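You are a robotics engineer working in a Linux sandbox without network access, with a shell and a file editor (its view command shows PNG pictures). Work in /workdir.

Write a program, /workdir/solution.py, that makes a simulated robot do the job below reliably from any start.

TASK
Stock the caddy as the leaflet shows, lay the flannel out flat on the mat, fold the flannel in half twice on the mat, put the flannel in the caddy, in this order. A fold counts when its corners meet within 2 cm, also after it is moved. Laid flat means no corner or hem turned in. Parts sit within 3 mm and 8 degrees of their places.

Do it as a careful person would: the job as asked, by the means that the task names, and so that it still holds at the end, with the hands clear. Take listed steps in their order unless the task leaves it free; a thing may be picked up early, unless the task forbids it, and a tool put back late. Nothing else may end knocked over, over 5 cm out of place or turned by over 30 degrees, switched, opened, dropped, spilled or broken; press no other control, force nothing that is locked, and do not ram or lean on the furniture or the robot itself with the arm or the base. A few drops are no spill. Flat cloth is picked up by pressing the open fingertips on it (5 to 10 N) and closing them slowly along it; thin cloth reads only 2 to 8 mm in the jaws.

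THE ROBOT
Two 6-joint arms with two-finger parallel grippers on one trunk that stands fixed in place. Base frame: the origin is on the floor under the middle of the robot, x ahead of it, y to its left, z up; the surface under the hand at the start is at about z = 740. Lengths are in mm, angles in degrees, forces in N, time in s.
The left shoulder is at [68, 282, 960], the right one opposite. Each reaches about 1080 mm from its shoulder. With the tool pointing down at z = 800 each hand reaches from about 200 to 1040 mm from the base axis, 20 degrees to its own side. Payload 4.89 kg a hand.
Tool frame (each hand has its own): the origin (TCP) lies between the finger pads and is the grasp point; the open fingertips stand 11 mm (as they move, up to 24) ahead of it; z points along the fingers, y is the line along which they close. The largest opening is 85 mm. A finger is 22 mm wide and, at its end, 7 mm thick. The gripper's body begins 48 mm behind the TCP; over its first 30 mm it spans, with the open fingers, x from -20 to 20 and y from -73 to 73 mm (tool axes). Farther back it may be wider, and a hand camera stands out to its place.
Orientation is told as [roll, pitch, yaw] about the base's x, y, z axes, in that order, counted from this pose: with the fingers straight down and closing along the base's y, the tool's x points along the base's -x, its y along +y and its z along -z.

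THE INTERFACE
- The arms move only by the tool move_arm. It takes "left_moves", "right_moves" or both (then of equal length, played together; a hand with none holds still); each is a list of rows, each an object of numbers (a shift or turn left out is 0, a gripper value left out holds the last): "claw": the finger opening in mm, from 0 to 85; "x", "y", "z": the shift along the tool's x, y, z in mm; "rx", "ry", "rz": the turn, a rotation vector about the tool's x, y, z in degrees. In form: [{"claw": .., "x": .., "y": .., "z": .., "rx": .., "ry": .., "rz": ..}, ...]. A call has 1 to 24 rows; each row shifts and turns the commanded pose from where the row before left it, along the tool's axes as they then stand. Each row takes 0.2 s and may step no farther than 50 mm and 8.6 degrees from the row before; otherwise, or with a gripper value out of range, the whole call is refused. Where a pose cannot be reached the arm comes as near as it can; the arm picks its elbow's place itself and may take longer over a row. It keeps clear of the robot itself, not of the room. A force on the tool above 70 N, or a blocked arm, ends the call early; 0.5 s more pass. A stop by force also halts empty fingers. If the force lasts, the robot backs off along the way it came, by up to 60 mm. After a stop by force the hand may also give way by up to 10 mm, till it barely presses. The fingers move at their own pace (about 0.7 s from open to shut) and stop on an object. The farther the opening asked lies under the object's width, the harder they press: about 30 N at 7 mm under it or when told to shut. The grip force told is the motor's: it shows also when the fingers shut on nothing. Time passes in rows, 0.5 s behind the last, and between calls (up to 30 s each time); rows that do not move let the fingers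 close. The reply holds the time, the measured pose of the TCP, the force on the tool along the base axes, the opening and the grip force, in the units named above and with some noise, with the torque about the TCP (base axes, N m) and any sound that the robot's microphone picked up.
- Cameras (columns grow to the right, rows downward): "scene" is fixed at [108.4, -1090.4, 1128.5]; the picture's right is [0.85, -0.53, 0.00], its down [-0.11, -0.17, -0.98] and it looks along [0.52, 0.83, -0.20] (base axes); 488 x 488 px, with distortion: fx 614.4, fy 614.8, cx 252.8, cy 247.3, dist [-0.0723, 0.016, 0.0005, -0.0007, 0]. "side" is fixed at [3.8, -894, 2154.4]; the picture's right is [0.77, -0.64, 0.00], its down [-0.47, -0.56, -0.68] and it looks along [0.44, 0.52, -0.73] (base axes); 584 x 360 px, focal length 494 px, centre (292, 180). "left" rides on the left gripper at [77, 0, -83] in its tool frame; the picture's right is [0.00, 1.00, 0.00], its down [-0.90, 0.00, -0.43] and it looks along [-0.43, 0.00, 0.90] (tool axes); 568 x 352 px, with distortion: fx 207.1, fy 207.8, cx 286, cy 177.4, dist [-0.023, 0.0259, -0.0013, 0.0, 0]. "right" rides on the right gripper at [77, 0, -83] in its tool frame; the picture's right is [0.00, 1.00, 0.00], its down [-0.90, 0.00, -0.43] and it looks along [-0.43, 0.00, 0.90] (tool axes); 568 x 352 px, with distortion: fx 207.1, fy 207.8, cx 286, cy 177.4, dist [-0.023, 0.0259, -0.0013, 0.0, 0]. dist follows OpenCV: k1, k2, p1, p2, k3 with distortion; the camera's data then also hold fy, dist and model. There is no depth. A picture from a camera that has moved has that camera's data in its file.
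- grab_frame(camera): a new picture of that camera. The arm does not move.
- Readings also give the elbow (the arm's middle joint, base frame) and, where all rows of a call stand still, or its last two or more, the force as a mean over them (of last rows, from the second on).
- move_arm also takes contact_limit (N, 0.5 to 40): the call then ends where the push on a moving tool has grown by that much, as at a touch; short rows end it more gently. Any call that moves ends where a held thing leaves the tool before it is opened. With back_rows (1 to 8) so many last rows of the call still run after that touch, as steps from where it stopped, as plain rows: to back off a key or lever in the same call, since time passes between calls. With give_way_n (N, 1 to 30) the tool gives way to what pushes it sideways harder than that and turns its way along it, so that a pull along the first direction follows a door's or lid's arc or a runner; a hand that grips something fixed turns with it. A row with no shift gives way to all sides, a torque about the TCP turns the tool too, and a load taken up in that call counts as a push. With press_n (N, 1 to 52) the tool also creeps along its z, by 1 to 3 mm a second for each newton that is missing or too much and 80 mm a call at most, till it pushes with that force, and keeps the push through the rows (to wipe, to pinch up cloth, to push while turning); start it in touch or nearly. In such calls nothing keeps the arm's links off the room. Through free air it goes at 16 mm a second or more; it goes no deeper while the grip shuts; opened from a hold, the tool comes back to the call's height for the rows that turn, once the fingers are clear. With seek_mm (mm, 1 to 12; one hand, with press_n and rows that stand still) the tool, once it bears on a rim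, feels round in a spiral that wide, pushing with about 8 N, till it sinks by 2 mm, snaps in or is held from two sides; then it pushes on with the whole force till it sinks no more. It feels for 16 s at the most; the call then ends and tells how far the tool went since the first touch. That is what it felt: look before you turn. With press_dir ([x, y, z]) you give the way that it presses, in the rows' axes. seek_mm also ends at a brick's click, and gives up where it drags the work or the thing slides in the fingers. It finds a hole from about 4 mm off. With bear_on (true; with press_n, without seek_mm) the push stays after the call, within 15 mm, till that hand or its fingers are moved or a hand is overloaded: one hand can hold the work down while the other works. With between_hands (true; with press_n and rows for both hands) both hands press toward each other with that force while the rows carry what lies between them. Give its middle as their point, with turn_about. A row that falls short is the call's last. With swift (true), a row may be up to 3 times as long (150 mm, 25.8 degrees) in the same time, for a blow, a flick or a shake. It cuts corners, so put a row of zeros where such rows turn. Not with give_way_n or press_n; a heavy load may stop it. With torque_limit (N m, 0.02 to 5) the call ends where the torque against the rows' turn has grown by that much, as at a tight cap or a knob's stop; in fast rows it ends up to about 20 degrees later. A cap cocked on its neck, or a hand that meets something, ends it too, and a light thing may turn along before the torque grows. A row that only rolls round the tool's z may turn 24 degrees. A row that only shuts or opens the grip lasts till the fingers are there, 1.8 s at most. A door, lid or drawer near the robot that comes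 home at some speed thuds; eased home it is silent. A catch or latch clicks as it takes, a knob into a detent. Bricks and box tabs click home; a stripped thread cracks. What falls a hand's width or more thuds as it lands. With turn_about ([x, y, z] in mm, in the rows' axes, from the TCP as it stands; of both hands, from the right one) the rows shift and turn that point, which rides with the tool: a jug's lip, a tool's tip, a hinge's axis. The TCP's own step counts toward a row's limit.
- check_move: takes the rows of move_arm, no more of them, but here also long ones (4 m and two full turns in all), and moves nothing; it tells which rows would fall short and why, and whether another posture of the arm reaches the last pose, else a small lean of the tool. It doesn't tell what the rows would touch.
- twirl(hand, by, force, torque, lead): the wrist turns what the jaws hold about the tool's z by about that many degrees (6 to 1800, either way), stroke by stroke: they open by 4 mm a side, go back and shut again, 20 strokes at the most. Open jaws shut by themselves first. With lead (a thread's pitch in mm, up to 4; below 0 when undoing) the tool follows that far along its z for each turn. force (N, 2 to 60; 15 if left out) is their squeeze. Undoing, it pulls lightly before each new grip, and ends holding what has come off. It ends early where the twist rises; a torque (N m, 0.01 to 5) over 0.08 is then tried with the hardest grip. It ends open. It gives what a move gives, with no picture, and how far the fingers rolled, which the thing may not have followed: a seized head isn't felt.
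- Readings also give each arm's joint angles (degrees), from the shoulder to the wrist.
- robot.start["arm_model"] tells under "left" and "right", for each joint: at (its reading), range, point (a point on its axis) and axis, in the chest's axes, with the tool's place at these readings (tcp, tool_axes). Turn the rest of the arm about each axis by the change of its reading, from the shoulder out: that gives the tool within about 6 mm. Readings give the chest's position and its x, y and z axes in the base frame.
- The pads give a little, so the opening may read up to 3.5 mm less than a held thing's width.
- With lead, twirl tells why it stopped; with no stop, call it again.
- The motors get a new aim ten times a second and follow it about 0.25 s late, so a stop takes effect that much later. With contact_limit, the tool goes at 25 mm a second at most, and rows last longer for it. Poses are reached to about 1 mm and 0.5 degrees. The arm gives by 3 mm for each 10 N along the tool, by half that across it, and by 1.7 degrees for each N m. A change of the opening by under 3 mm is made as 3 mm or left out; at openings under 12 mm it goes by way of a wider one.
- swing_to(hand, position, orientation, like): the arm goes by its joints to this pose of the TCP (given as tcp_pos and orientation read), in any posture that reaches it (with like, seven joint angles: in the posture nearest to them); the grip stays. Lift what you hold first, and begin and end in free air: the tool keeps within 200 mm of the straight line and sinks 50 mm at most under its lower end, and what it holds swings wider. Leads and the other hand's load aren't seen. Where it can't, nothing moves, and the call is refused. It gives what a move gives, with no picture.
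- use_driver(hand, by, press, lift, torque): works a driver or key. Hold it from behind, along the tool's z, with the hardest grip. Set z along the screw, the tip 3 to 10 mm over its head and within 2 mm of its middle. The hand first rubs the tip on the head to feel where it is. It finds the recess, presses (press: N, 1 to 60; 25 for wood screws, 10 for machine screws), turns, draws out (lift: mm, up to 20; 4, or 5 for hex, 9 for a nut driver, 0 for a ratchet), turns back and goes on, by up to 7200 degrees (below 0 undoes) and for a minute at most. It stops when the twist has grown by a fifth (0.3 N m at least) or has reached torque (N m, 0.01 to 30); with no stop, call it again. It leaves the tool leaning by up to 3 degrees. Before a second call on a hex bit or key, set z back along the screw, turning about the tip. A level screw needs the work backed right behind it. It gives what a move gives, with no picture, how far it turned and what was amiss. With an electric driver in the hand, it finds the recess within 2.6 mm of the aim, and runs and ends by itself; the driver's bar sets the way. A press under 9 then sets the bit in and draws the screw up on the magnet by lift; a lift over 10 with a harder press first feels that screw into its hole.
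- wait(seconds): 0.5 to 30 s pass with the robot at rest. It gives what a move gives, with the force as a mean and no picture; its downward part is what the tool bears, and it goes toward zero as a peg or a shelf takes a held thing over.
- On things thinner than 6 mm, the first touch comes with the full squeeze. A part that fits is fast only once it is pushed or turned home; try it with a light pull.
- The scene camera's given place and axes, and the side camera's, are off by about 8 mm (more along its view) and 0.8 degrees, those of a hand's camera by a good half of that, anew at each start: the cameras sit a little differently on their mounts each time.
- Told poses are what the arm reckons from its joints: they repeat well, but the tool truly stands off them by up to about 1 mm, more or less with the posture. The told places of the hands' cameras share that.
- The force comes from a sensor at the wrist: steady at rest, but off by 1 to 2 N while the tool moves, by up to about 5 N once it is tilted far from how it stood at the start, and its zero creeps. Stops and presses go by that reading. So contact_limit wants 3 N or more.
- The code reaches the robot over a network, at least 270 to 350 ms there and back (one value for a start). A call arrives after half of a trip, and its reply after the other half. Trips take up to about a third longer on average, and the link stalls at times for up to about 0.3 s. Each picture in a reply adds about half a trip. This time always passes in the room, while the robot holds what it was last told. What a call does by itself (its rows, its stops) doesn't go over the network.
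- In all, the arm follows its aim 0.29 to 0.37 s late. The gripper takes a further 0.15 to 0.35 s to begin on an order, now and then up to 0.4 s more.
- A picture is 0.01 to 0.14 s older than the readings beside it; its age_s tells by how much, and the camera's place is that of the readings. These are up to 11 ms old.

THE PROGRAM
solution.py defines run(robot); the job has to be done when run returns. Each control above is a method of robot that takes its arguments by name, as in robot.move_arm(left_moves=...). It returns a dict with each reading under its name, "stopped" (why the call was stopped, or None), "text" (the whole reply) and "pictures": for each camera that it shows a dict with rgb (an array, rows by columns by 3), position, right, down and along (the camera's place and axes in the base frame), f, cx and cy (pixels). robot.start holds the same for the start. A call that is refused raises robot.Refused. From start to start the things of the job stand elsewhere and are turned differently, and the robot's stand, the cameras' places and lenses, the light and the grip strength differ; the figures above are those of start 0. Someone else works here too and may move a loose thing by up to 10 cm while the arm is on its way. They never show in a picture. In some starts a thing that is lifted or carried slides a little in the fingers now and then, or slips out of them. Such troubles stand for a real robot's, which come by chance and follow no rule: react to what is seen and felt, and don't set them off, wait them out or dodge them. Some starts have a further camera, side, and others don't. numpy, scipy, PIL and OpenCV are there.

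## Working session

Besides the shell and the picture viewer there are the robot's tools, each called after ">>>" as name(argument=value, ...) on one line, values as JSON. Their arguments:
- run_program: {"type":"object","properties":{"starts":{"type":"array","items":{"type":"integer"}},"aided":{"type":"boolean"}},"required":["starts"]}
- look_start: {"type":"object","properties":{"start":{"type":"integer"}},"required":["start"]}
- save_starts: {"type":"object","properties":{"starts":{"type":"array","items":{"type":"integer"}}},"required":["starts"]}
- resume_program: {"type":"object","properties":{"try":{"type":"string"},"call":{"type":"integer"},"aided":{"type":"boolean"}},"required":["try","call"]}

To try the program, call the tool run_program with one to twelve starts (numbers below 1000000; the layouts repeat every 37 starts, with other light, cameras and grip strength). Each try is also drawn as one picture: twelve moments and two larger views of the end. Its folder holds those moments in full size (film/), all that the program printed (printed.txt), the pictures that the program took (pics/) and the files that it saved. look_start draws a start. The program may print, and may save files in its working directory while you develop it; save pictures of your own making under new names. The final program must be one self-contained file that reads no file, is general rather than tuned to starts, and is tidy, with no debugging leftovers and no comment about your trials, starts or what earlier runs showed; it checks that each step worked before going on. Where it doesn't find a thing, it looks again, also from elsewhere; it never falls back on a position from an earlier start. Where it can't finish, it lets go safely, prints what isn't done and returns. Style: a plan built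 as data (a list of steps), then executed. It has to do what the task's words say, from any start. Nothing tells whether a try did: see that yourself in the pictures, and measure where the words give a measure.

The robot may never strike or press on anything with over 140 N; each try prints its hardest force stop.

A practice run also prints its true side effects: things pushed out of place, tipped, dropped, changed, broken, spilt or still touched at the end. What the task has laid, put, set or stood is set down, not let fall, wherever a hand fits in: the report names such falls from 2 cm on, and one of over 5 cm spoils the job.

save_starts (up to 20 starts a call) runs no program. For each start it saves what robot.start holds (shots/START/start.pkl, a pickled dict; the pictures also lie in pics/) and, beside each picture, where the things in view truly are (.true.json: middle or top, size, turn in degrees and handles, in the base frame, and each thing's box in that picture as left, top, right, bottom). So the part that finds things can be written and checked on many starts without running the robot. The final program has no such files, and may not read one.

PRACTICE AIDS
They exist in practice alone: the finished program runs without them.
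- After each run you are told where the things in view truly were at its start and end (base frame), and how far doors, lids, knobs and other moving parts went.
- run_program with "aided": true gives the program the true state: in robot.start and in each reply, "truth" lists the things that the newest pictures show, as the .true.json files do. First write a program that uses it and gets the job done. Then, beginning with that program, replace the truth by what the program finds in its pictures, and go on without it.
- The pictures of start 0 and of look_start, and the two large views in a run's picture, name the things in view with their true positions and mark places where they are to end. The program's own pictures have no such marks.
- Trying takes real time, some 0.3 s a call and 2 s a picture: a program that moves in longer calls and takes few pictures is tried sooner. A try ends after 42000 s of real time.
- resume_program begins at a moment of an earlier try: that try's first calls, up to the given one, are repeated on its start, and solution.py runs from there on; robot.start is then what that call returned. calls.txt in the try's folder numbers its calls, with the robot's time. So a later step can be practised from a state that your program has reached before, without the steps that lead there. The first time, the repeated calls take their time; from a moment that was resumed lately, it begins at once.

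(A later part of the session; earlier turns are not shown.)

```bash
cd /workdir; cat src/b_fit.py src/c_see.py src/d_bench.py
```

```text
# ---------------------------------------------------------------- fitting shapes to pictures
# A shape is an array with a row for each point on its edges: the point, the edge's direction, the normals of the two
# faces that meet there, and whether the edge shows also when both of them face the camera.

def edge(start, end, spacing, first, second, crease=False):
    along = np.subtract(end, start)
    count = int(round(norm(along) / spacing))
    points = start + np.outer((np.arange(count) + 0.5) / max(count, 1), along)
    return np.column_stack([points, np.tile([*unit(along), *first, *second, crease], (count, 1))])


def prism(corners, bottom, top, spacing, crease=False):
    """The upright prism over a polygon that runs anticlockwise."""
    ends = np.roll(corners, -1, axis=0)
    normals = [at_height(-across(unit(b - a)), 0) for a, b in zip(corners, ends)]
    edges = []
    for k, (a, b) in enumerate(zip(corners, ends)):
        edges += [edge(at_height(a, top), at_height(b, top), spacing, UP, normals[k], crease),
                  edge(at_height(a, bottom), at_height(b, bottom), spacing, -UP, normals[k]),
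                  edge(at_height(a, bottom), at_height(a, top), 1.5 * spacing, normals[k - 1], normals[k])]
    return np.vstack(edges)


def rectangle(middle, size, chamfer):
    x, y = np.array(size) / 2
    return middle + np.array([(x, chamfer - y), (x, y - chamfer), (x - chamfer, y), (chamfer - x, y),
                              (-x, y - chamfer), (-x, chamfer - y), (chamfer - x, -y), (x - chamfer, -y)])


def circle(diameter):
    return 0.503 * diameter * heading(np.arange(0, 360, 15)).T


def marking(corners, z):
    """The border of a patch, or of a hole, in a level surface."""
    shape = prism(corners, z - 1, z, 4.0, crease=True)
    shape[:, 9:12] *= -1
    return shape[shape[:, 8] == 1]


def placed(points, place):
    """Plane points given in a thing's own frame, in the base frame."""
    return place[:2] + np.asarray(points, float) @ np.array([heading(place[2]), heading(place[2] + 90)])


class Block(NamedTuple):
    """The room that a thing takes up: an upright box, grown sideways by the rounding."""
    place: np.ndarray
    size: tuple
    top: float
    rounding: float = 0.0
    bottom: float = 0.0

    def local(self, points):
        return (points[..., :2] - self.place[:2]) @ np.array([heading(self.place[2]), heading(self.place[2] + 90)]).T

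    def gap(self, points):
        """How far the points lie outside its footprint (negative inside)."""
        beyond = np.abs(self.local(points)) - np.array(self.size) / 2
        return norm(np.maximum(beyond, 0)) + np.minimum(beyond.max(axis=-1), 0) - self.rounding

    def hides(self, eye, points):
        half = np.array(self.size) / 2 + self.rounding
        start = np.concatenate([self.local(points), points[..., 2:]], axis=-1)
        ray = at_height(self.local(eye), eye[2]) - start + 1e-6
        low, high = (np.array([*-half, self.bottom]) - start) / ray, (np.array([*half, self.top - 0.5]) - start) / ray
        return np.maximum(np.minimum(low, high).max(axis=-1), 0) < np.maximum(low, high).min(axis=-1)


def in_sight(view, points, blocks):
    shown = view.shows(points)
    for block in blocks:
        shown &= ~block.hides(view.position, points)
    return shown


def visible_edges(view, shape, own, blocks):
    """The part of a shape, which stands in the frame own, that shows as edges in this view."""
    toward = carried(np.linalg.inv(own), view.position) - shape[:, :3]
    first, second = ((toward * shape[:, k:k + 3]).sum(axis=1) > 0 for k in (6, 9))
    shape = shape[(first != second) | (first & (shape[:, 12] > 0))]
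    return shape[in_sight(view, carried(own, shape[:, :3]), blocks)]


def find_edges(view, shape, own, search):
    """For each edge point: the nearby edge in the picture, the direction across it, and how clear it is (0 to 1)."""
    pixels = view.project(carried(own, shape[:, :3]))
    along, outward = (view.project(carried(own, shape[:, :3] + shape[:, k:k + 3])) - pixels for k in (3, 9))
    crossing = across(along.T).T / np.maximum(norm(along), 1e-9)[:, None]
    crossing *= np.sign((crossing * outward).sum(axis=1, keepdims=True))
    steps = np.arange(-search - 1, search + 1.1, 0.5)
    strength = view.edge_strength((pixels[:, None] + steps[:, None] * crossing[:, None]).astype(np.float32))
    best = np.clip(np.argmax(strength * np.exp(-0.5 * (steps / search) ** 2), axis=1), 1, len(steps) - 2)
    before, peak, after = (strength[np.arange(len(best)), best + k] for k in (-1, 0, 1))
    offset = steps[best] + 0.5 * np.clip(0.5 * (after - before) / np.maximum(2 * peak - before - after, 1e-6), -1, 1)
    return pixels + offset[:, None] * crossing, crossing, np.clip(peak - 0.6, 0, 1) * (np.abs(offset) < search)


def fit(sights, start, spread, searches, blocks=()):
    """Tune the values until the shapes lie on the pictures' edges; sights(values) lists (view, shape, frame).

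    Returns the values and the share of the visible points that met an edge."""
    values, spread = np.array(start, float), np.array(spread, float)

    def misses(trial):
        pixels = np.vstack([view.project(carried(own, shape[:, :3])) for (view, _, own), shape in zip(sights(trial), shown)])
        return np.clip(((pixels - goals) * crossings).sum(axis=1), -25, 25)

    for search in searches:
        shown = [visible_edges(*sight, blocks) for sight in sights(values)]
        marks = [find_edges(view, shape, own, search) for (view, _, own), shape in zip(sights(values), shown) if len(shape)]
        if sum(map(len, shown)) < 10:
            return values, 0.0
        goals, crossings, weights = map(np.concatenate, zip(*marks))
        values = optimize.least_squares(lambda trial: np.concatenate([weights * misses(trial), (trial - start) / spread]),
                                        values, loss="cauchy", f_scale=search / 4, x_scale=spread, max_nfev=12).x
    return values, np.mean(weights * (np.abs(misses(values)) < 1.0))


class Silhouette(View):
    """A view that tells for each pixel how surely (0 to 1) it lies outside a thing."""

    def __init__(self, view, outside):
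        self.__dict__.update(vars(view))
        self.outside = np.clip(outside, 0, 1).astype(np.float32)

    def edge_strength(self, lines):
        return np.maximum(40 * slopes(self.outside, lines), 0)


class FingerView(View):
    """The mean of a hand's pictures, in which only its fingers stay sharp; places are in the tool's frame."""

    def __init__(self, views):
        self.__dict__.update(vars(views[0]))
        self.rgb = 80 * np.log(np.mean([view.rgb for view in views], axis=0) + 20)
        eyes = np.array([np.linalg.inv(view.tool) @ view.told for view in views])
        self.told = frame(eyes[:, :3, 3].mean(axis=0), Rotation.from_matrix(eyes[:, :3, :3]).mean().as_matrix())

    def shows(self, points):
        return np.ones(len(points), bool)

    def pads(self):
        """The outline of both finger pads against the background."""
        inner, tip, half = self.opening / 2 - 0.9, tip_ahead(self.opening) - 0.3, 9.4
        lines = (((-half, inner, tip - 27), (-half, inner, tip - 4), 2.0), ((-7.5, inner, tip), (7.5, inner, tip), 1.25),
                 ((half, inner + 1, tip), (half, inner + 2, tip), 0.17))
        return np.vstack([edge(np.multiply(a, mirror), np.multiply(b, mirror), spacing, UP, -UP)
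                          for a, b, spacing in lines for mirror in ((1, 1, 1), (1, -1, 1))])


# ---------------------------------------------------------------- seeing the flannel

CLOTH, LAYER = 310.0, 3.0


def cloth_mask(view):
    """The pixels that show the flannel: those that are plainly yellow, and the warm ones beside them, where it shines."""
    rgb = cv2.GaussianBlur(view.rgb, (0, 0), 0.7) + 4
    logs = np.log(rgb)
    rgb /= np.exp(np.median((logs - logs[..., 1:2])[np.ptp(logs, axis=-1) < 0.3], axis=0))
    red, green, blue = np.moveaxis(np.log(rgb), -1, 0)
    amount = (rgb[..., 0] + rgb[..., 1]) / 2 - rgb[..., 2]
    yellow = ndimage.binary_opening(((green - blue) - 0.6 * np.abs(red - green) > 0.32) & (amount > 12))
    warm = (green - blue > np.maximum(0.18, red - green + 0.03)) & (red - blue > 0.25) & (amount > 10)
    mask = ndimage.binary_dilation(yellow, iterations=8, mask=warm)
    inner = ndimage.binary_erosion(mask, iterations=2)
    return inner | (mask & (amount > 0.45 * ndimage.maximum_filter(amount, 5)))


def outline_in(view, ground, middle, half):
    """The flannel's outline round the middle, as plane points in the frame of the ground."""
    points = grid(middle, (half, half), 1.0, LAYER)
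    patch = ndimage.binary_opening(view.sample(cloth_mask(view), carried(ground, points)) > 0.5)
    contours = cv2.findContours(patch.astype(np.uint8), cv2.RETR_EXTERNAL, cv2.CHAIN_APPROX_NONE)[0]
    best = max(contours, key=cv2.contourArea, default=None)
    if best is None or cv2.contourArea(best) < 600:
        raise Mishap
    return points[best[:, 0, 1], best[:, 0, 0], :2]


def extreme(points, angle, band=1.5):
    reach = points @ heading(angle)
    return points[reach > reach.max() - band].mean(axis=0)


def coverage(outline):
    """The share of the open flannel's area that this outline holds."""
    return cv2.contourArea(outline.astype(np.float32)) / CLOTH ** 2


class Tip(NamedTuple):
    """A point of the flannel's outline, and the direction from there into the cloth."""
    point: np.ndarray
    inward: float

    def inside(self, depth):
        return self.point + depth * heading(self.inward)

    def offsets(self, outline, reach):
        """How far inward and how far aside the outline's points within reach lie."""
        near = outline[norm(outline - self.point) < reach] - self.point
        if len(near) < 20:
            raise Mishap
        return near @ heading(self.inward), near @ heading(self.inward + 90)

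    def refound(self, outline):
        """The same tip on this outline."""
        depth, aside = self.offsets(outline, 45.0)
        rank = depth + 0.25 * np.abs(aside)
        best = rank < rank.min() + 1.5
        return self._replace(point=self.inside(depth[best].mean()) + aside[best].mean() * heading(self.inward + 90))

    def squared(self, outline):
        """The point in which the two edges beside this square corner meet, also if the corner is turned in."""
        point, sides = self.refound(outline).point, (self.inward - 45, self.inward + 45)
        for along, inward in (sides, sides[::-1]):
            point = point + np.median(Tip(point + 35 * heading(along), inward).offsets(outline, 25.0)[0]) * heading(inward)
        return point


def tip_at(outline, point):
    """The tip at this point of the outline; it points along the middle between its two sides."""
    near = outline[norm(outline - point) < 45] - point
    return Tip(point, bearing((near / np.maximum(norm(near), 10)[:, None]).sum(axis=0)))


def corners_of(outline):
    """The corners of an outline that lies about square: near right, far right, far left, near left."""
    return np.array([extreme(outline, angle) for angle in (225, 315, 45, 135)])


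def square_of(outline):
    """The same corners, as the points in which the lines along the four sides meet."""
    corners, lines = corners_of(outline), []
    for start, end in zip(corners, np.roll(corners, -1, axis=0)):
        share, aside = (outline - start) @ unit(end - start) / max(norm(end - start), 1.0), (outline - start) @ across(unit(end - start))
        side = outline[(np.abs(share - 0.5) < 0.35) & (np.abs(aside) < 40)]
        if len(side) < 20:
            raise Mishap
        dx, dy, x, y = cv2.fitLine(side.astype(np.float32), cv2.DIST_HUBER, 0, 0.01, 0.01).ravel()
        lines.append([dy, -dx, dy * x - dx * y])
    return np.array([np.linalg.lstsq(pair[:, :2], pair[:, 2], rcond=None)[0] for pair in np.stack([np.roll(lines, 1, axis=0), lines], 1).astype(float)])


def sides_of(corners):
    return norm(np.roll(corners, -1, axis=0) - corners)


def misfit(outline, corners):
    """How far the sides between the corners are from the outline, for 30 points on each side."""
    sides = np.linspace(corners, np.roll(corners, -1, axis=0), 30, axis=1)
    return spatial.cKDTree(outline).query(sides)[0]


# ---------------------------------------------------------------- the things

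TABLE = 740.0
MAT_SIZE, MAT_TOP = (376.0, 396.0), TABLE + 2
CADDY_SIZE, WALL_TOP, RACK_TOP, PIN_TOP = (300.0, 236.0), TABLE + 31, TABLE + 27.7, TABLE + 48
TRAY_MIDDLE, TRAY_FLOOR, SOCKET_FLOOR = (-32.0, 0.0), TABLE + 6, TABLE + 8
SLOTS = [(118.0, 94.0), (118.0, 58.0), (118.0, 22.0)]
PINS = [(118.0, -14.0), (118.0, -48.0)]
RECESS = (118.0, -90.0)
WOOD = (0.32, -0.43)
TABS = [(u + end, v) for u, v in SLOTS for end in (-22.5, 22.5)]


def caddy_shape(spacing):
    tray = prism(rectangle((-32, 0), (236, 236), 0.2), TABLE, WALL_TOP, spacing)
    rack = prism(rectangle((118, 0), (64, 236), 0.2), TABLE, RACK_TOP, spacing)
    return np.vstack([tray[tray[:, 0] < 80], rack[rack[:, 0] > 92]])


MAT_SHAPE = prism(rectangle((0, 0), MAT_SIZE, 6), TABLE, MAT_TOP, 20)
CADDY_SHAPE = caddy_shape(14)
RACK_SHAPE = np.vstack([caddy_shape(6), marking(circle(38.4) + RECESS, RACK_TOP)]
                       + [marking(rectangle(tab, (7, 22), 0.2), RACK_TOP) for tab in TABS])
STANCES = (np.eye(3), turn_matrix("y", 90), turn_matrix("z", 90) @ turn_matrix("x", 90))
LABEL_HALF, LID, BEVEL = 73.0, 10.0, 0.25


class Kind(NamedTuple):
    """A sort of part. Its frame lies in its middle, with z upward when it stands; its tone is relative to the table's."""
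    name: str
    size: tuple
    tone: tuple
    seat_level: float

    @property
    def round(self):
        return self.size[0] == self.size[1]

    @property
    def core(self):
        """The stretch of its axis that has the tone."""
        return (self.size[2] / 2 - LID if self is POT else -self.size[2] / 2), self.size[2] / 2

    def extent(self, stance):
        return np.abs(STANCES[stance] @ self.size)

    def frame(self, place, level, stance=0):
        return level_frame(place, level + self.extent(stance)[2] / 2) @ frame(np.zeros(3), STANCES[stance])

    def block_round(self, own):
        """The upright box round a part that has this frame."""
        yaw = bearing(own[:, np.argmin(np.abs(own[2, :3]))])
        size = np.abs(turn_matrix("z", -yaw) @ own[:3, :3]) @ self.size
        return Block(at_height(own[:, 3], yaw), size[:2], own[2, 3] + size[2] / 2, 1.0, own[2, 3] - size[2] / 2)

    @lru_cache
    def shape(self):
        outline = circle(self.size[0]) if self.round else rectangle((0, 0), self.size[:2], 1.5)
        shape = prism(outline, *self.core, 4.5, crease=True)
        if self is POT:
            seam = shape[:, 8] == -1
            shape[seam, 6:9], shape[seam, 12] = shape[seam, 9:12], True
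            body = prism(0.98 * outline, -self.size[2] / 2, self.core[0], 4.5)
            shape = np.vstack([shape, body[body[:, 8] != 1]])
        shape[:, :3] -= BEVEL * np.abs(shape[:, 8:9]) * (shape[:, 6:9] + shape[:, 9:12])
        return shape


STICKS = (Kind("red stick", (30.0, 20.0, 62.0), (0.87, -0.24, -0.47), SOCKET_FLOOR),
          Kind("green stick", (30.0, 20.0, 62.0), (-0.21, -0.55, 0.15), SOCKET_FLOOR),
          Kind("white stick", (30.0, 20.0, 62.0), (0.18, -0.16, 0.65), SOCKET_FLOOR))
DRUM = Kind("felt drum", (26.0, 26.0, 28.0), (0.21, -0.29, 0.54), RACK_TOP)
POT = Kind("polish pot", (36.0, 36.0, 48.0), (0.18, -0.16, -0.55), SOCKET_FLOOR)


class Part:
    """A part: its kind, its seat in the caddy's frame, and where and how it was last seen at rest."""

    def __init__(self, kind, seat):
        self.kind, self.seat, self.seated = kind, seat, False
        self.place, self.level, self.stance = None, TABLE, 0

    @property
    def frame(self):
        return self.kind.frame(self.place, self.level, self.stance)

    @property
    def block(self):
        size = self.kind.extent(self.stance)
        rounding = size[0] / 2 if self.kind.round and self.stance == 0 else 0.0
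        return Block(self.place, size[:2] - 2 * rounding, self.level + size[2], rounding)


# ---------------------------------------------------------------- seeing the things

def likeness(tones, wanted, shade=0.0):
    """How like the wanted tone the tones are (0 to 1); they may be darker by the shade."""
    misses = tones - wanted
    misses[..., 2] -= np.clip(misses[..., 2], -shade, 0)
    return np.exp(-0.5 * ((misses / (np.array([0.06, 0.06, 0.25]) + 0.12 * np.abs(wanted))) ** 2).sum(axis=-1))


def grid(middle, half, cell, z):
    x, y = np.meshgrid(*[c + np.arange(-h, h + 1e-6, cell) for c, h in zip(middle[:2], half)], indexing="ij")
    return np.dstack([x, y, np.full_like(x, z)])


def layers(views, images, points, blocks=()):
    """What each view's image shows at a two-dimensional array of points; NaN where it does not see them."""
    return np.array([np.where(in_sight(view, points, blocks), view.sample(image, points), np.nan) for view, image in zip(views, images)])


def mean_seen(values, axis=None):
    return np.nansum(values, axis=axis) / (np.isfinite(values).sum(axis=axis) + 0.3)


def contrast(image, inner, outer):
    return cv2.filter2D(image, -1, inner / inner.sum() - outer / outer.sum(), borderType=cv2.BORDER_REPLICATE)


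def bare_table(views):
    """For each view, the silhouette of all that hides the blue table top."""
    points, silhouettes = grid((800, 50), (200, 550), 8.0, TABLE), []
    for own in ([view for view in views if view.hand == hand] for hand in HANDS):
        blues = [view.tones[..., 1] - view.tones[..., 0] for view in own]
        level = np.percentile(np.concatenate([view.sample(blue, points)[view.shows(points)] for view, blue in zip(own, blues)]), 92)
        silhouettes += [Silhouette(view, (blue - level + 0.3) / 0.18) for view, blue in zip(own, blues)]
    return silhouettes


def footprint(views, size):
    """The rough place of a rectangle of this size that hides the table top; None if there is none."""
    points, plain = grid((850, 100), (380, 700), 4.0, TABLE), bare_table(views)
    bare = np.sort(np.nan_to_num(layers(plain, [view.outside for view in plain], points)), axis=0)[-2]
    best = (0.4, None)
    for yaw in np.arange(-30.0, 31.0, 2.0):
        gap = Block(np.array([0, 0, yaw]), size, 0).gap(grid((0, 0), (280, 280), 4.0, 0))
        score = contrast(bare, np.abs(gap - 6) < 7, np.abs(gap + 14) < 13)
        if score.max() > best[0]:
            best = (score.max(), at_height(points.reshape(-1, 3)[score.argmax()], yaw))
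    log("footprint", *best)  #D
    return best[1]


def calibrate(views, fingers, mat, caddy):
    """How both cameras sit on their mounts, and the exact places of mat and caddy; None if the pictures do not fit."""
    plain = bare_table(views)
    pads = [(view, view.pads(), np.eye(4)) for view in fingers]

    def sights(values, pictures):
        for view in pictures + fingers:
            view.mount(values[:12].reshape(2, 6)[HANDS.index(view.hand)])
        things = (MAT_SHAPE, level_frame(values[12:15])), (CADDY_SHAPE, level_frame(values[15:]))
        return [(view, *thing) for view in pictures for thing in things]

    spread = [4, 4, 6, 0.5, 0.5, 0.5] * 2 + [10, 10, 3] * 2
    values, _ = fit(lambda trial: sights(trial, plain), np.r_[np.zeros(12), mat, caddy], spread, (20, 12, 6))
    values, _ = fit(lambda trial: sights(trial, views), values, spread, (4, 3))
    values, quality = fit(lambda trial: sights(trial, views) + pads, values, spread, (6, 4, 2.5, 2))
    log("calibration", quality, np.round(values, 2).tolist())  #D
    return (dict(zip(HANDS, values[:12].reshape(2, 6))), values[12:15], values[15:]) if quality > 0.75 else None


class Bench:
    """What is known of the things on the table."""

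    def __init__(self):
        self.mat = self.caddy = None
        self.table_tones = {}
        self.parts = []

    def colours(self, view):
        return view.tones - self.table_tones[view.hand]

    def in_caddy(self, spot):
        return at_height(placed(spot, self.caddy), self.caddy[2])

    def level(self, points):
        """The height of the surface under the points."""
        gaps = [Block(place, size, 0).gap(points) for place, size in ((self.caddy, CADDY_SIZE), (self.mat, MAT_SIZE))]
        return np.select([gaps[0] < 0, gaps[1] < 0], [TRAY_FLOOR, MAT_TOP], TABLE)

    def caddy_blocks(self):
        walls = [((u, 0), (9, 236)) for u in (-145.5, 81.5)] + [((-32, v), (236, 9)) for v in (-113.5, 113.5)]
        return [Block(self.in_caddy((118, 0)), (64, 236), RACK_TOP)] + [Block(self.in_caddy(spot), size, WALL_TOP) for spot, size in walls]

    def part_blocks(self, without):
        return [part.block for part in self.parts if part is not without and part.place is not None]

    def blocks(self, without):
        """What stands in the way of this part."""
        pins = [Block(self.in_caddy(pin), (0, 0), PIN_TOP, 3) for pin in PINS if pin != without.seat]
        return self.caddy_blocks() + pins + self.part_blocks(without)

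    def learn_table(self, views):
        points = grid(self.caddy, (160, 500), 6.0, TABLE)
        for hand in HANDS:
            seen = np.vstack([view.sample(view.tones, points)[view.shows(points)] for view in views if view.hand == hand])
            blue = seen[:, 1] - seen[:, 0]
            self.table_tones[hand] = np.median(seen[blue > np.percentile(blue, 95) - 0.2], axis=0)

    def read_rack(self, views):
        """List the parts in the leaflet's order, each stick with the slot that is marked in its colour."""
        points = np.insert(placed(TABS, self.caddy), 2, RACK_TOP, axis=1).reshape(3, 2, 3)
        marks = np.column_stack([np.nanmedian(layers(views, [self.colours(view)[..., k] for view in views], points), axis=(0, 2)) for k in (0, 1)])
        slots, kinds = optimize.linear_sum_assignment(norm(marks[:, None] - np.array([kind.tone[:2] for kind in STICKS])))
        self.parts = [Part(STICKS[kind], SLOTS[slot]) for slot, kind in zip(slots, kinds)] + [Part(DRUM, pin) for pin in PINS] + [Part(POT, RECESS)]

    def refit_caddy(self, views, blocks, guess=None, near=None):
        """Fit the caddy where it was last seen, or at the guess; with near, only by its edges round that spot of it."""
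        place = self.caddy if guess is None else guess
        shape = RACK_SHAPE if near is None else RACK_SHAPE[norm(RACK_SHAPE[:, :2] - near) < 105]
        woods = [Silhouette(view, (norm(self.colours(view)[..., :2] - WOOD) - 0.1) / 0.16) for view in views]
        for pictures, spread, searches in ((woods, (6, 6, 2), (14, 8, 4)), (views, (2, 2, 0.5), (2.5, 2))):
            p0, q0 = place, locals().get("quality")  #D
            place, quality = fit(lambda trial: [(view, shape, level_frame(trial)) for view in pictures], place, spread, searches, blocks)
        log("caddy", q0, quality, np.round(place, 2).tolist(), (p0 - self.caddy)[:2], (place - p0)[:2])  #D
        if quality > 0.5:
            self.caddy = place
            for part in self.parts:
                if part.seated:
                    part.place = self.in_caddy(part.seat)
        return quality > 0.5

    def match(self, part, views, place, stance, search=5):
        """Fit the part near the place: how well outline and colour agree (0 to 1), the place and the level."""
        kind, blocks = part.kind, self.blocks(part)
        level = part.level if part.seated else float(self.level(place))
        spread = (6, 6, 1e-3 if kind.round and stance == 0 else 30)
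        place, quality = fit(lambda trial: [(view, kind.shape(), kind.frame(trial, level, stance)) for view in views],
                             place, spread, (search, 3, 2), blocks)
        inside = [(x, y, kind.core[1] - z) for x in (-7, 7) for y in (-6, 6) for z in (2, 0.3 * np.ptp(kind.core))]
        points = carried(kind.frame(place, level, stance), [inside])
        colour = mean_seen(layers(views, [likeness(self.colours(view), kind.tone, 0.6) for view in views], points, blocks))
        log("   match", kind.name, stance, quality, colour, np.round(place, 1).tolist())  #D
        return quality * (colour > 0.3), place, level

    def refit(self, part, views):
        """Bring the part's place up to date; False if it is not seen there."""
        quality, place, _ = self.match(part, views, part.place, part.stance)
        if quality > 0.55:
            part.place = place
        return quality > 0.55

    def read_label(self, pot, views):
        """Turn the standing pot's frame so that its label faces along -x."""
        angles = np.arange(0.0, 360.0, 2.0)
        rim = np.insert(heading(angles).T, 2, 0, axis=1)
        points = pot.frame[:3, 3] + rim * pot.kind.size[0] / 2 + np.array([-3.0, 3.0, 9.0])[:, None, None] * UP
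        white = layers(views, [likeness(self.colours(view), STICKS[2].tone, 0.7) for view in views], points, self.blocks(pot))
        toward = np.array([view.position for view in views])[:, None, None] - points
        weights = np.clip((toward * rim).sum(axis=-1) / norm(toward) - 0.15, 0, 1) / norm(toward) ** 2
        votes = np.nansum(weights * (np.minimum(white, 0.6) - 0.3), axis=(0, 1))
        scores = (np.abs(wrap(angles[:, None] - angles)) < LABEL_HALF) @ votes
        pot.place[2] = wrap(bearing(heading(angles) @ np.exp((scores - scores.max()) / np.abs(votes).max())) + 180)
        log("   label", pot.place[2])  #D

    def candidates(self, part, views, points, stance):
        """The places among the points where the part's colour fills the room that it would take up, best first."""
        kind, size, solid = part.kind, part.kind.extent(stance), [Block(self.caddy, CADDY_SIZE, RACK_TOP)]
        if stance == 0:
            heights = size[2] / 2 + np.linspace(max(kind.core[0] + 2, 10 - size[2] / 2), kind.core[1] - 2, 2 + 2 * (size[2] > 50))
        else:
            heights, size = size[2] * np.array([0.4, 0.8]), np.array([np.ptp(kind.core), size[1]])
        level, images = self.level(points), [likeness(self.colours(view), kind.tone, 0.6) for view in views]
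        filled = np.mean([mean_seen(layers(views, images, points + (level + z)[..., None] * UP, self.caddy_blocks()[:1]), 0) for z in heights], axis=0)
        bare = layers(views, [likeness(self.colours(view), np.zeros(3), 0.8) for view in views], points + TABLE * UP, solid)
        free = np.maximum(np.nan_to_num(bare).max(axis=0), 0.6 * (level > TABLE))
        taken = np.any([block.gap(points) < 6 for block in self.caddy_blocks() + self.part_blocks(part)], axis=0)
        found, round_about = [], kind.round and stance == 0
        for yaw in np.arange(0.0, 1.0 if round_about else 180.0, 22.5):
            shape = Block(np.array([0, 0, yaw]), *(((0, 0), 0, size[0] / 2) if round_about else (size[:2], 0)))
            gap = shape.gap(grid((0, 0), (51, 51), 3.0, 0))
            ring = np.abs(gap - 11) < 5
            score = contrast(filled, gap < 0, ring) * np.clip(cv2.filter2D(free, -1, ring / ring.sum()) / 0.3 - 0.8, 0, 1) * ~taken
            peaks = (score == ndimage.maximum_filter(score, 11)) & (score > 0.12)
            found += [(value, at_height(point, yaw)) for value, point in zip(score[peaks], points[peaks])]
        best = []
        for value, place in sorted(found, key=lambda item: -item[0]):
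            if all(norm((place - other)[:2]) > 20 for other in best) and len(best) < 3:
                best.append(place)
                log("   candidate", kind.name, stance, value, place)  #D
        return best

    def search(self, part, views, middle, half):
        """Look for the part, standing or lying, in this stretch of the table; False if it is not there."""
        kind, points, best = part.kind, grid(middle, half, 3.0, 0.0), (0.55,)
        for stance in range(2 if kind.round else 3):
            for spot in self.candidates(part, views, points, stance):
                middle = at_height(spot, TABLE + 25)
                nearest = sorted(views, key=lambda view: norm(view.position - middle) + 1e3 * (not view.shows(middle)))[:4]
                turns = (0, 180) if stance and kind is POT else (0,) if kind.round or stance else (0, 45, 90, 135)
                for yaw in spot[2] + np.array(turns):
                    guess = at_height(spot[:2] - np.mean(kind.core) * heading(yaw) * (stance > 0), yaw)
                    best = max(best, (*self.match(part, nearest, guess, stance), stance), key=lambda result: result[0])
                if best[0] > 0.8:
                    break
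            if best[0] > 0.8:
                break
        if len(best) > 1:
            _, part.place, part.level, part.stance = best
            if kind is POT and part.stance == 0:
                self.read_label(part, views)
        return len(best) > 1
```

```bash
cd /workdir; cat src/e_stock.py; cat dev/exp4.py
```

```text
# ---------------------------------------------------------------- planning grasps

JAW_PLAY, RELEASE_PLAY = 12.0, 4.0
TILTS = (0, 8, 16, 24, 32, 45, 58, 90)
REGRASP_SPOT = (-50.0, 0.0)


class Hold(NamedTuple):
    """How a hand holds a part: the tool's frame in the part's frame, and the width between the pads."""
    hand: str
    grip: np.ndarray
    width: float

    def pose(self, part_frame):
        return pose_of(part_frame @ self.grip)


class Goal(NamedTuple):
    """Where a part is to be set down: a spot of the caddy, the level of its foot, its stance and the rim it has to pass."""
    spot: tuple
    level: float
    stance: int
    rim: float

    def place(self, bench):
        return bench.in_caddy(self.spot) + [0, 0, -90 * (self.stance > 0)]


@lru_cache
def hand_points(width, play):
    """Points on the outside of the gripper and its camera, in the tool's frame."""
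    tip, inner = tip_ahead(width), (width + play) / 2
    profile = ((0, 7, 11), (6, 10, 7), (11, 13.5, 7), (20, 7, 11), (25, 13.5, 7), (38, 15, 14), (48, 22, 14))
    points = [(x, y, tip - back) for back, thick, half in profile for x in (-half, 0, half) for y in (inner, inner + thick)]
    points += [(x, y, z) for x in (-20, 0, 20) for y in np.linspace(0, 52 + inner / 2, 6) for z in (-48, -78)]
    points += [(x, y, -110) for x, y in 45 * heading(np.arange(0, 181, 30)).T]
    points += [(84 + x, y, -90 + z) for x, z in 26 * heading(np.arange(0, 360, 45)).T for y in (0, 20)]
    return np.vstack([points, np.array(points) * [1, -1, 1]])


def clearance(points, blocks):
    return min([points[:, 2].min() - TABLE] + [np.maximum(block.gap(points), points[:, 2] - block.top).min() for block in blocks])


def grips(kind):
    """The ways to grip a part, apart from its symmetry: merit, the tool's frame in the part's, width."""
    for tilt, sign, side in itertools.product(TILTS, (1, -1), range(2 - kind.round)):
        for depth in ((19.0, 14.0, 9.0) if tilt < 90 else (kind.size[2] / 2,)) * (tilt > 0 or sign > 0):
            axes, width = turn_matrix("z", 90 * side) @ lean_matrix((sign * tilt, 0)) @ TOOL_DOWN, kind.size[1 - side]
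            past_axis = 6.0 * (kind.round or tilt == 90) * at_height(axes[:2, 2], 0)
            tips = (kind.size[2] / 2 - depth) * UP + past_axis
            yield 0.6 * min(depth, 19), frame(tips - tip_ahead(width) * axes[:, 2], axes), width


def symmetries(kind):
    """The turns after which a part looks the same, but for the pot's label."""
    flips = (0,) if kind is POT else (0, 180)
    spins = np.arange(0, 360, 10 if kind.round else 180)
    return [frame(np.zeros(3), turn_matrix("z", spin) @ turn_matrix("x", flip)) for flip in flips for spin in spins]


def pose_merit(hand, tool, width, play, blocks):
    """How good it is to have the tool there; minus infinity if it cannot be."""
    if abs(tool[2, 1]) > 0.05 or tool[2, 2] > -0.5:
        return -np.inf
    q = pose_of(tool)
    postures = [Posture(hand, shifted(q, rise * UP)) for rise in (0, 100)]
    if abs(q[5]) > 135 or postures[0].wrist[0] > 950 or not all(posture.fine(12) for posture in postures):
        return -np.inf
    room, tilt = clearance(np.vstack([carried(tool, hand_points(width, play)), postures[0].underside()]), blocks), norm(q[3:5])
    if room < -1.5:
        return -np.inf
    return 3 * min(room, 6) + 0.2 * min(room, 20) - 15 * (room < 0) - abs(q[5]) / 45 - 0.1 * tilt - (tilt / 18) ** 2


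def plan_carry(bench, part, goal):
    """The best hold that suits both the part's place and the goal, and the part's frame at the goal in the caddy's frame."""
    blocks = bench.blocks(part) + [Block(bench.caddy, CADDY_SIZE, TRAY_FLOOR), Block(bench.mat, MAT_SIZE, MAT_TOP)]
    end, turns = part.kind.frame(goal.place(bench), goal.level, goal.stance), symmetries(part.kind)
    label_turned = (1 - np.eye(len(turns))) * 12 * (part.kind is POT and part.stance == 0)
    best = (-np.inf, None)
    for (bonus, grip, width), hand in itertools.product(grips(part.kind), HANDS[::-1]):
        puts = [bonus + pose_merit(hand, end @ turn @ grip, width, RELEASE_PLAY, blocks) for turn in turns]
        if max(puts) + 22 > best[0]:
            merits = np.add.outer([pose_merit(hand, part.frame @ turn @ grip, width, JAW_PLAY, blocks) for turn in turns], puts) - label_turned
            if merits.max() > best[0]:
                pick, put = (turns[k] for k in np.unravel_index(merits.argmax(), merits.shape))
                best = (merits.max(), (Hold(hand, pick @ grip, width), np.linalg.inv(level_frame(bench.caddy)) @ end @ put @ pick.T))
    return best[1]


def plan_route(bench, part):
    """The next goal of a part, with its plan: the seat, or else the tray, from where a new hold brings it further."""
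    goals = [Goal(part.seat, part.kind.seat_level, 0, PIN_TOP if part.kind is DRUM else RACK_TOP),
             Goal(REGRASP_SPOT, TRAY_FLOOR, 0, TRAY_FLOOR)]
    if part.stance:
        goals.append(Goal(REGRASP_SPOT, TRAY_FLOOR, part.stance, TRAY_FLOOR))
    for goal in goals:
        plan = plan_carry(bench, part, goal)
        if plan:
            return goal, *plan
    raise Failed(f"no hold brings the {part.kind.name} to its seat")


def cruise_height(bench, part, hold, start, end):
    """The least height of the TCP at which hand and part pass clear of everything between the two poses."""
    points = np.vstack([hand_points(hold.width, 0.0), carried(np.linalg.inv(hold.grip), part.kind.shape()[:, :3])])
    way = [start + share * (end - start) for share in np.linspace(0, 1, 25)]
    swept, blocks = np.vstack([at_height(q, 0) + points @ tool_axes(q).T for q in way]), bench.blocks(part)
    tops = np.max([np.where(block.gap(swept) < 12, block.top, TRAY_FLOOR) for block in blocks], axis=0)
    return max((tops - swept[:, 2]).max() + 12, end[2])


# ---------------------------------------------------------------- stocking

PARKED = {"left": pose((640, 480, 1000)), "right": pose((640, -420, 1000))}
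SURVEY_MIDDLES = {"left": (730.0, 250.0), "right": (730.0, -170.0)}
SURVEY_STATIONS = (((0, 0, 1000), 0, (0, 0)), ((20, -90, 960), 55, (0, 18)), ((110, -30, 940), 100, (8, 0)), ((-70, 0, 930), 0, (32, 0)),
                   ((20, 90, 960), -55, (0, -18)), ((110, 30, 940), -100, (8, 0)), ((60, 0, 960), 0, (-15, 0)))
PART_RANGE = ((830.0, -150.0), (290.0, 480.0))
SAFE_FOOT = TABLE + 85
PECKS = ((0, 0), (2.4, 0), (-2.4, 0), (0, 2), (0, -2), (0, 0), (4.8, 0), (-4.8, 0))
RING = np.vstack([1.1 * heading(np.arange(0, 361, 45)).T, (0, 0)])


class Stocker:
    """Finds the things on the table and puts the parts into the caddy."""

    def __init__(self, rig, bench):
        self.rig, self.bench = rig, bench

    def tour(self, offset=(0.0, 0.0)):
        """Pictures of the table from all round."""
        views = []
        self.rig.move({hand: [at_least(self.rig.aim[hand], 930)] for hand in HANDS}, claw=dict.fromkeys(HANDS, 85))
        for point, yaw, lean in SURVEY_STATIONS:
            self.rig.move({hand: [pose(at_height(np.add(SURVEY_MIDDLES[hand], offset), 0) + point, yaw, lean)] for hand in HANDS})
            views += [self.rig.look(hand) for hand in HANDS]
        return views

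    def survey(self):
        """Calibrate the cameras, and find mat, caddy and parts."""
        rig, bench = self.rig, self.bench
        for offset in ((0, 0), (-40, 70), (-40, -70)):
            views = self.tour(offset)
            fingers = [FingerView([view for view in views if view.hand == hand]) for hand in HANDS]
            places = [footprint(views, size) for size in (MAT_SIZE, CADDY_SIZE)]
            found = all(place is not None for place in places) and calibrate(views, fingers, *places)
            if found:
                rig.mounts, bench.mat, bench.caddy = found
                rig.eyes = {view.hand: view.told for view in fingers}
                for view in views:
                    view.mount(rig.mounts[view.hand])
                bench.learn_table(views)
                bench.read_rack(views)
                for part in bench.parts:
                    bench.search(part, views, *PART_RANGE)
                return
        raise Failed("the mat and the caddy were not found")

    def make_room(self, hand):
        """Park the other hand."""
        other = HANDS[1 - HANDS.index(hand)]
        if norm(self.rig.aim[other] - PARKED[other]) > 10:
            self.rig.move({other: [at_least(self.rig.aim[other], 930), PARKED[other]]})

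    def look_round(self, spot):
        """Three pictures of a spot of the table, from different sides."""
        hand, views = "right" if spot[1] < 60 else "left", []
        self.make_room(hand)
        for yaw in (-60.0, 0.0, 60.0):
            q = leant_to_reach(hand, at_height(spot[:2] - 50 * heading(yaw), 920), yaw)
            self.rig.move({hand: [at_least(self.rig.aim[hand], 900), q]}, claw={hand: 85})
            views.append(self.rig.look(hand))
        return views

    def find_caddy(self, views):
        """Bring the caddy's place up to date, also if it has been moved."""
        bench = self.bench
        if not bench.refit_caddy(views, bench.part_blocks(None)):
            views = self.tour()
            place = footprint(views, CADDY_SIZE)
            if place is None or not bench.refit_caddy(views, [], place):
                raise Failed("the caddy was not found")

    def find_part(self, part):
        """Look for a part that is not where it was: first round that place, then all over the table."""
        last, part.place, part.seated = part.place, None, False
        if last is not None and self.bench.search(part, self.look_round(last), last, (170, 170)):
            return
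        views = self.tour()
        self.find_caddy(views)
        if not self.bench.search(part, views, *PART_RANGE):
            raise Failed(f"the {part.kind.name} was not found")

    def holds(self, hold):
        return -4.5 < self.rig.opening(hold.hand) - hold.width < 2.5

    def release(self, hand, opening):
        self.rig.grip({hand: [opening]})
        self.rig.move({hand: [shifted(self.rig.aim[hand], 12 * UP), at_least(self.rig.aim[hand], 870)]})

    def pick(self, part, hold):
        """Take the part; returns the hold as the camera measures it."""
        rig, bench, hand, views = self.rig, self.bench, hold.hand, []
        self.make_room(hand)
        for rise, least in ((95, 880), (42, 838)):
            seen, over = part.place, at_least(shifted(hold.pose(part.frame), rise * UP), least)
            rig.move({hand: [over] if views else [at_least(rig.aim[hand], least), over]}, claw={hand: 85})
            views.append(rig.look(hand))
            if not bench.refit(part, views) or norm(part.place[:2] - seen[:2]) > 8:
                raise Mishap
        q = hold.pose(part.frame)
        rig.grip({hand: [hold.width + JAW_PLAY]})
        rig.move({hand: [shifted(q, min(27.0, part.block.top - part.level) * UP)]})
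        blocked = rig.move({hand: [q]}, contact_limit=5.0)
        if not blocked:
            rig.grip({hand: [0]})
        if blocked or not self.holds(hold):
            self.release(hand, hold.width + JAW_PLAY)
            raise Mishap
        miss = np.linalg.inv(part.frame @ hold.grip) @ rig.tool(hand)
        rig.look(hand)  #D
        log("   miss", miss[:3, 3].round(2).tolist(), np.degrees(miss[0, 2]))  #D
        return hold._replace(grip=hold.grip @ frame(miss[:3, 3] * [1, 0, 1], turn_matrix("y", np.degrees(miss[0, 2]))))

    def carry(self, part, hold, path, **options):
        """Move the held part, and make sure that it is still there."""
        self.rig.move({hold.hand: path}, **options)
        if not self.holds(hold):
            part.place = self.rig.aim[hold.hand][:3].copy()
            self.release(hold.hand, hold.width + JAW_PLAY)
            raise Mishap

    def put_back(self, part, hold):
        """Set the held part down where it came from."""
        home = hold.pose(part.frame)
        height = home[2] + SAFE_FOOT - part.level
        self.carry(part, hold, [at_least(self.rig.aim[hold.hand], height), at_least(home, height), shifted(home, 15 * UP)])
        self.carry(part, hold, [shifted(home, -3 * UP)], contact_limit=4.0)
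        self.release(hold.hand, hold.width + JAW_PLAY)

    def put(self, part, hold, goal, end):
        """Carry the held part to the goal, where its frame in the caddy's is to be end, and set it down."""
        rig, bench, hand = self.rig, self.bench, hold.hand

        def aim(rise, ahead=0.0, aside=0.0):
            q = hold.pose(level_frame(bench.caddy) @ end)
            return shifted(q, at_height(ahead * heading(q[5]) + aside * heading(q[5] + 90), rise))

        def sees_caddy(near=None):
            view = rig.look(hand)
            blocks = bench.part_blocks(part) + [part.kind.block_round(view.tool @ np.linalg.inv(hold.grip))]
            return bench.refit_caddy([view], blocks, near=near)

        def short():
            return rig.pose(hand)[2] - aim(0)[2]

        entry = goal.rim - goal.level + 9
        height = cruise_height(bench, part, hold, rig.aim[hand], aim(entry))
        self.carry(part, hold, [at_least(rig.aim[hand], height), at_least(aim(0), height)], step=40)
        if not sees_caddy():
            log("CADDY LOST")  #D
            self.put_back(part, hold)
            self.find_caddy(self.tour())
            raise Mishap
        self.carry(part, hold, [at_least(aim(0), height), aim(entry)], step=30)
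        for count, offset in enumerate(PECKS):
            if count % 5 == 0:
                sees_caddy(goal.spot)
            over = aim(max(entry, short()), *offset)
            self.carry(part, hold, [over, aim(-3, *offset)], contact_limit=4.0)
            log("SHORT", short(), offset, rig.force(hand), rig.reading[hand + "_wrist_torque"])  #D
            if short() > 10:
                self.carry(part, hold, [aim(short(), *spot) for spot in RING + offset], press_n=5.0, press_dir=downward(over))
                log("SHORT ring", short())  #D
            if 2 < short() < 17:
                self.carry(part, hold, [aim(-3, *offset)], contact_limit=8.0)
                log("SHORT+", short())  #D
            if short() < 10:
                break
            self.carry(part, hold, [shifted(rig.aim[hand], 5 * UP)])
        else:
            self.put_back(part, hold)
            raise Mishap
        rig.look(hand)  #D
        self.release(hand, hold.width + RELEASE_PLAY)
        part.place, part.level, part.stance, part.seated = goal.place(bench), goal.level, goal.stance, goal.spot == part.seat
        rig.grip({hand: [85]})
        if not self.rests(part, [rig.look(hand)]) and not self.rests(part, self.look_round(part.place)):
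            log("NOT SEEN")  #D
            raise Mishap

    def rests(self, part, views):
        """Whether the pictures show the part where it was set down."""
        bench = self.bench
        bench.refit_caddy(views, bench.part_blocks(None))
        quality, place, _ = bench.match(part, views, part.place, part.stance)
        log("check", quality, (place - part.place)[:2])  #D
        return quality > 0.55 and norm((place - part.place)[:2]) < (3 if part.seated else 8)

    def stock(self, index):
        """Seat one part."""
        part = self.bench.parts[index]
        lost = part.place is None
        for attempt in range(8):
            if lost:
                self.find_part(part)
            goal, hold, end = plan_route(self.bench, part)
            log("STOCK", part.kind.name, part.place, part.stance, goal, hold.hand, hold.pose(part.frame), hold.pose(level_frame(self.bench.caddy) @ end))  #D
            try:
                self.put(part, self.pick(part, hold), goal, end)
                lost = False
            except Mishap:
                print("mishap", part.kind.name, self.rig.reading["t"])  #D
                lost = True
            if part.seated:
                return
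        raise Failed(f"the {part.kind.name} could not be seated")


def run(robot):
    rig, bench = Rig(robot), Bench()
    stocker = Stocker(rig, bench)
    try:
        stocker.survey()
        for index in range(6):
            try:
                stocker.stock(index)
            except Failed as e:
                print("FAILED", e)
    finally:
        pickle.dump(_PICS, open("pics.pkl", "wb"))
```

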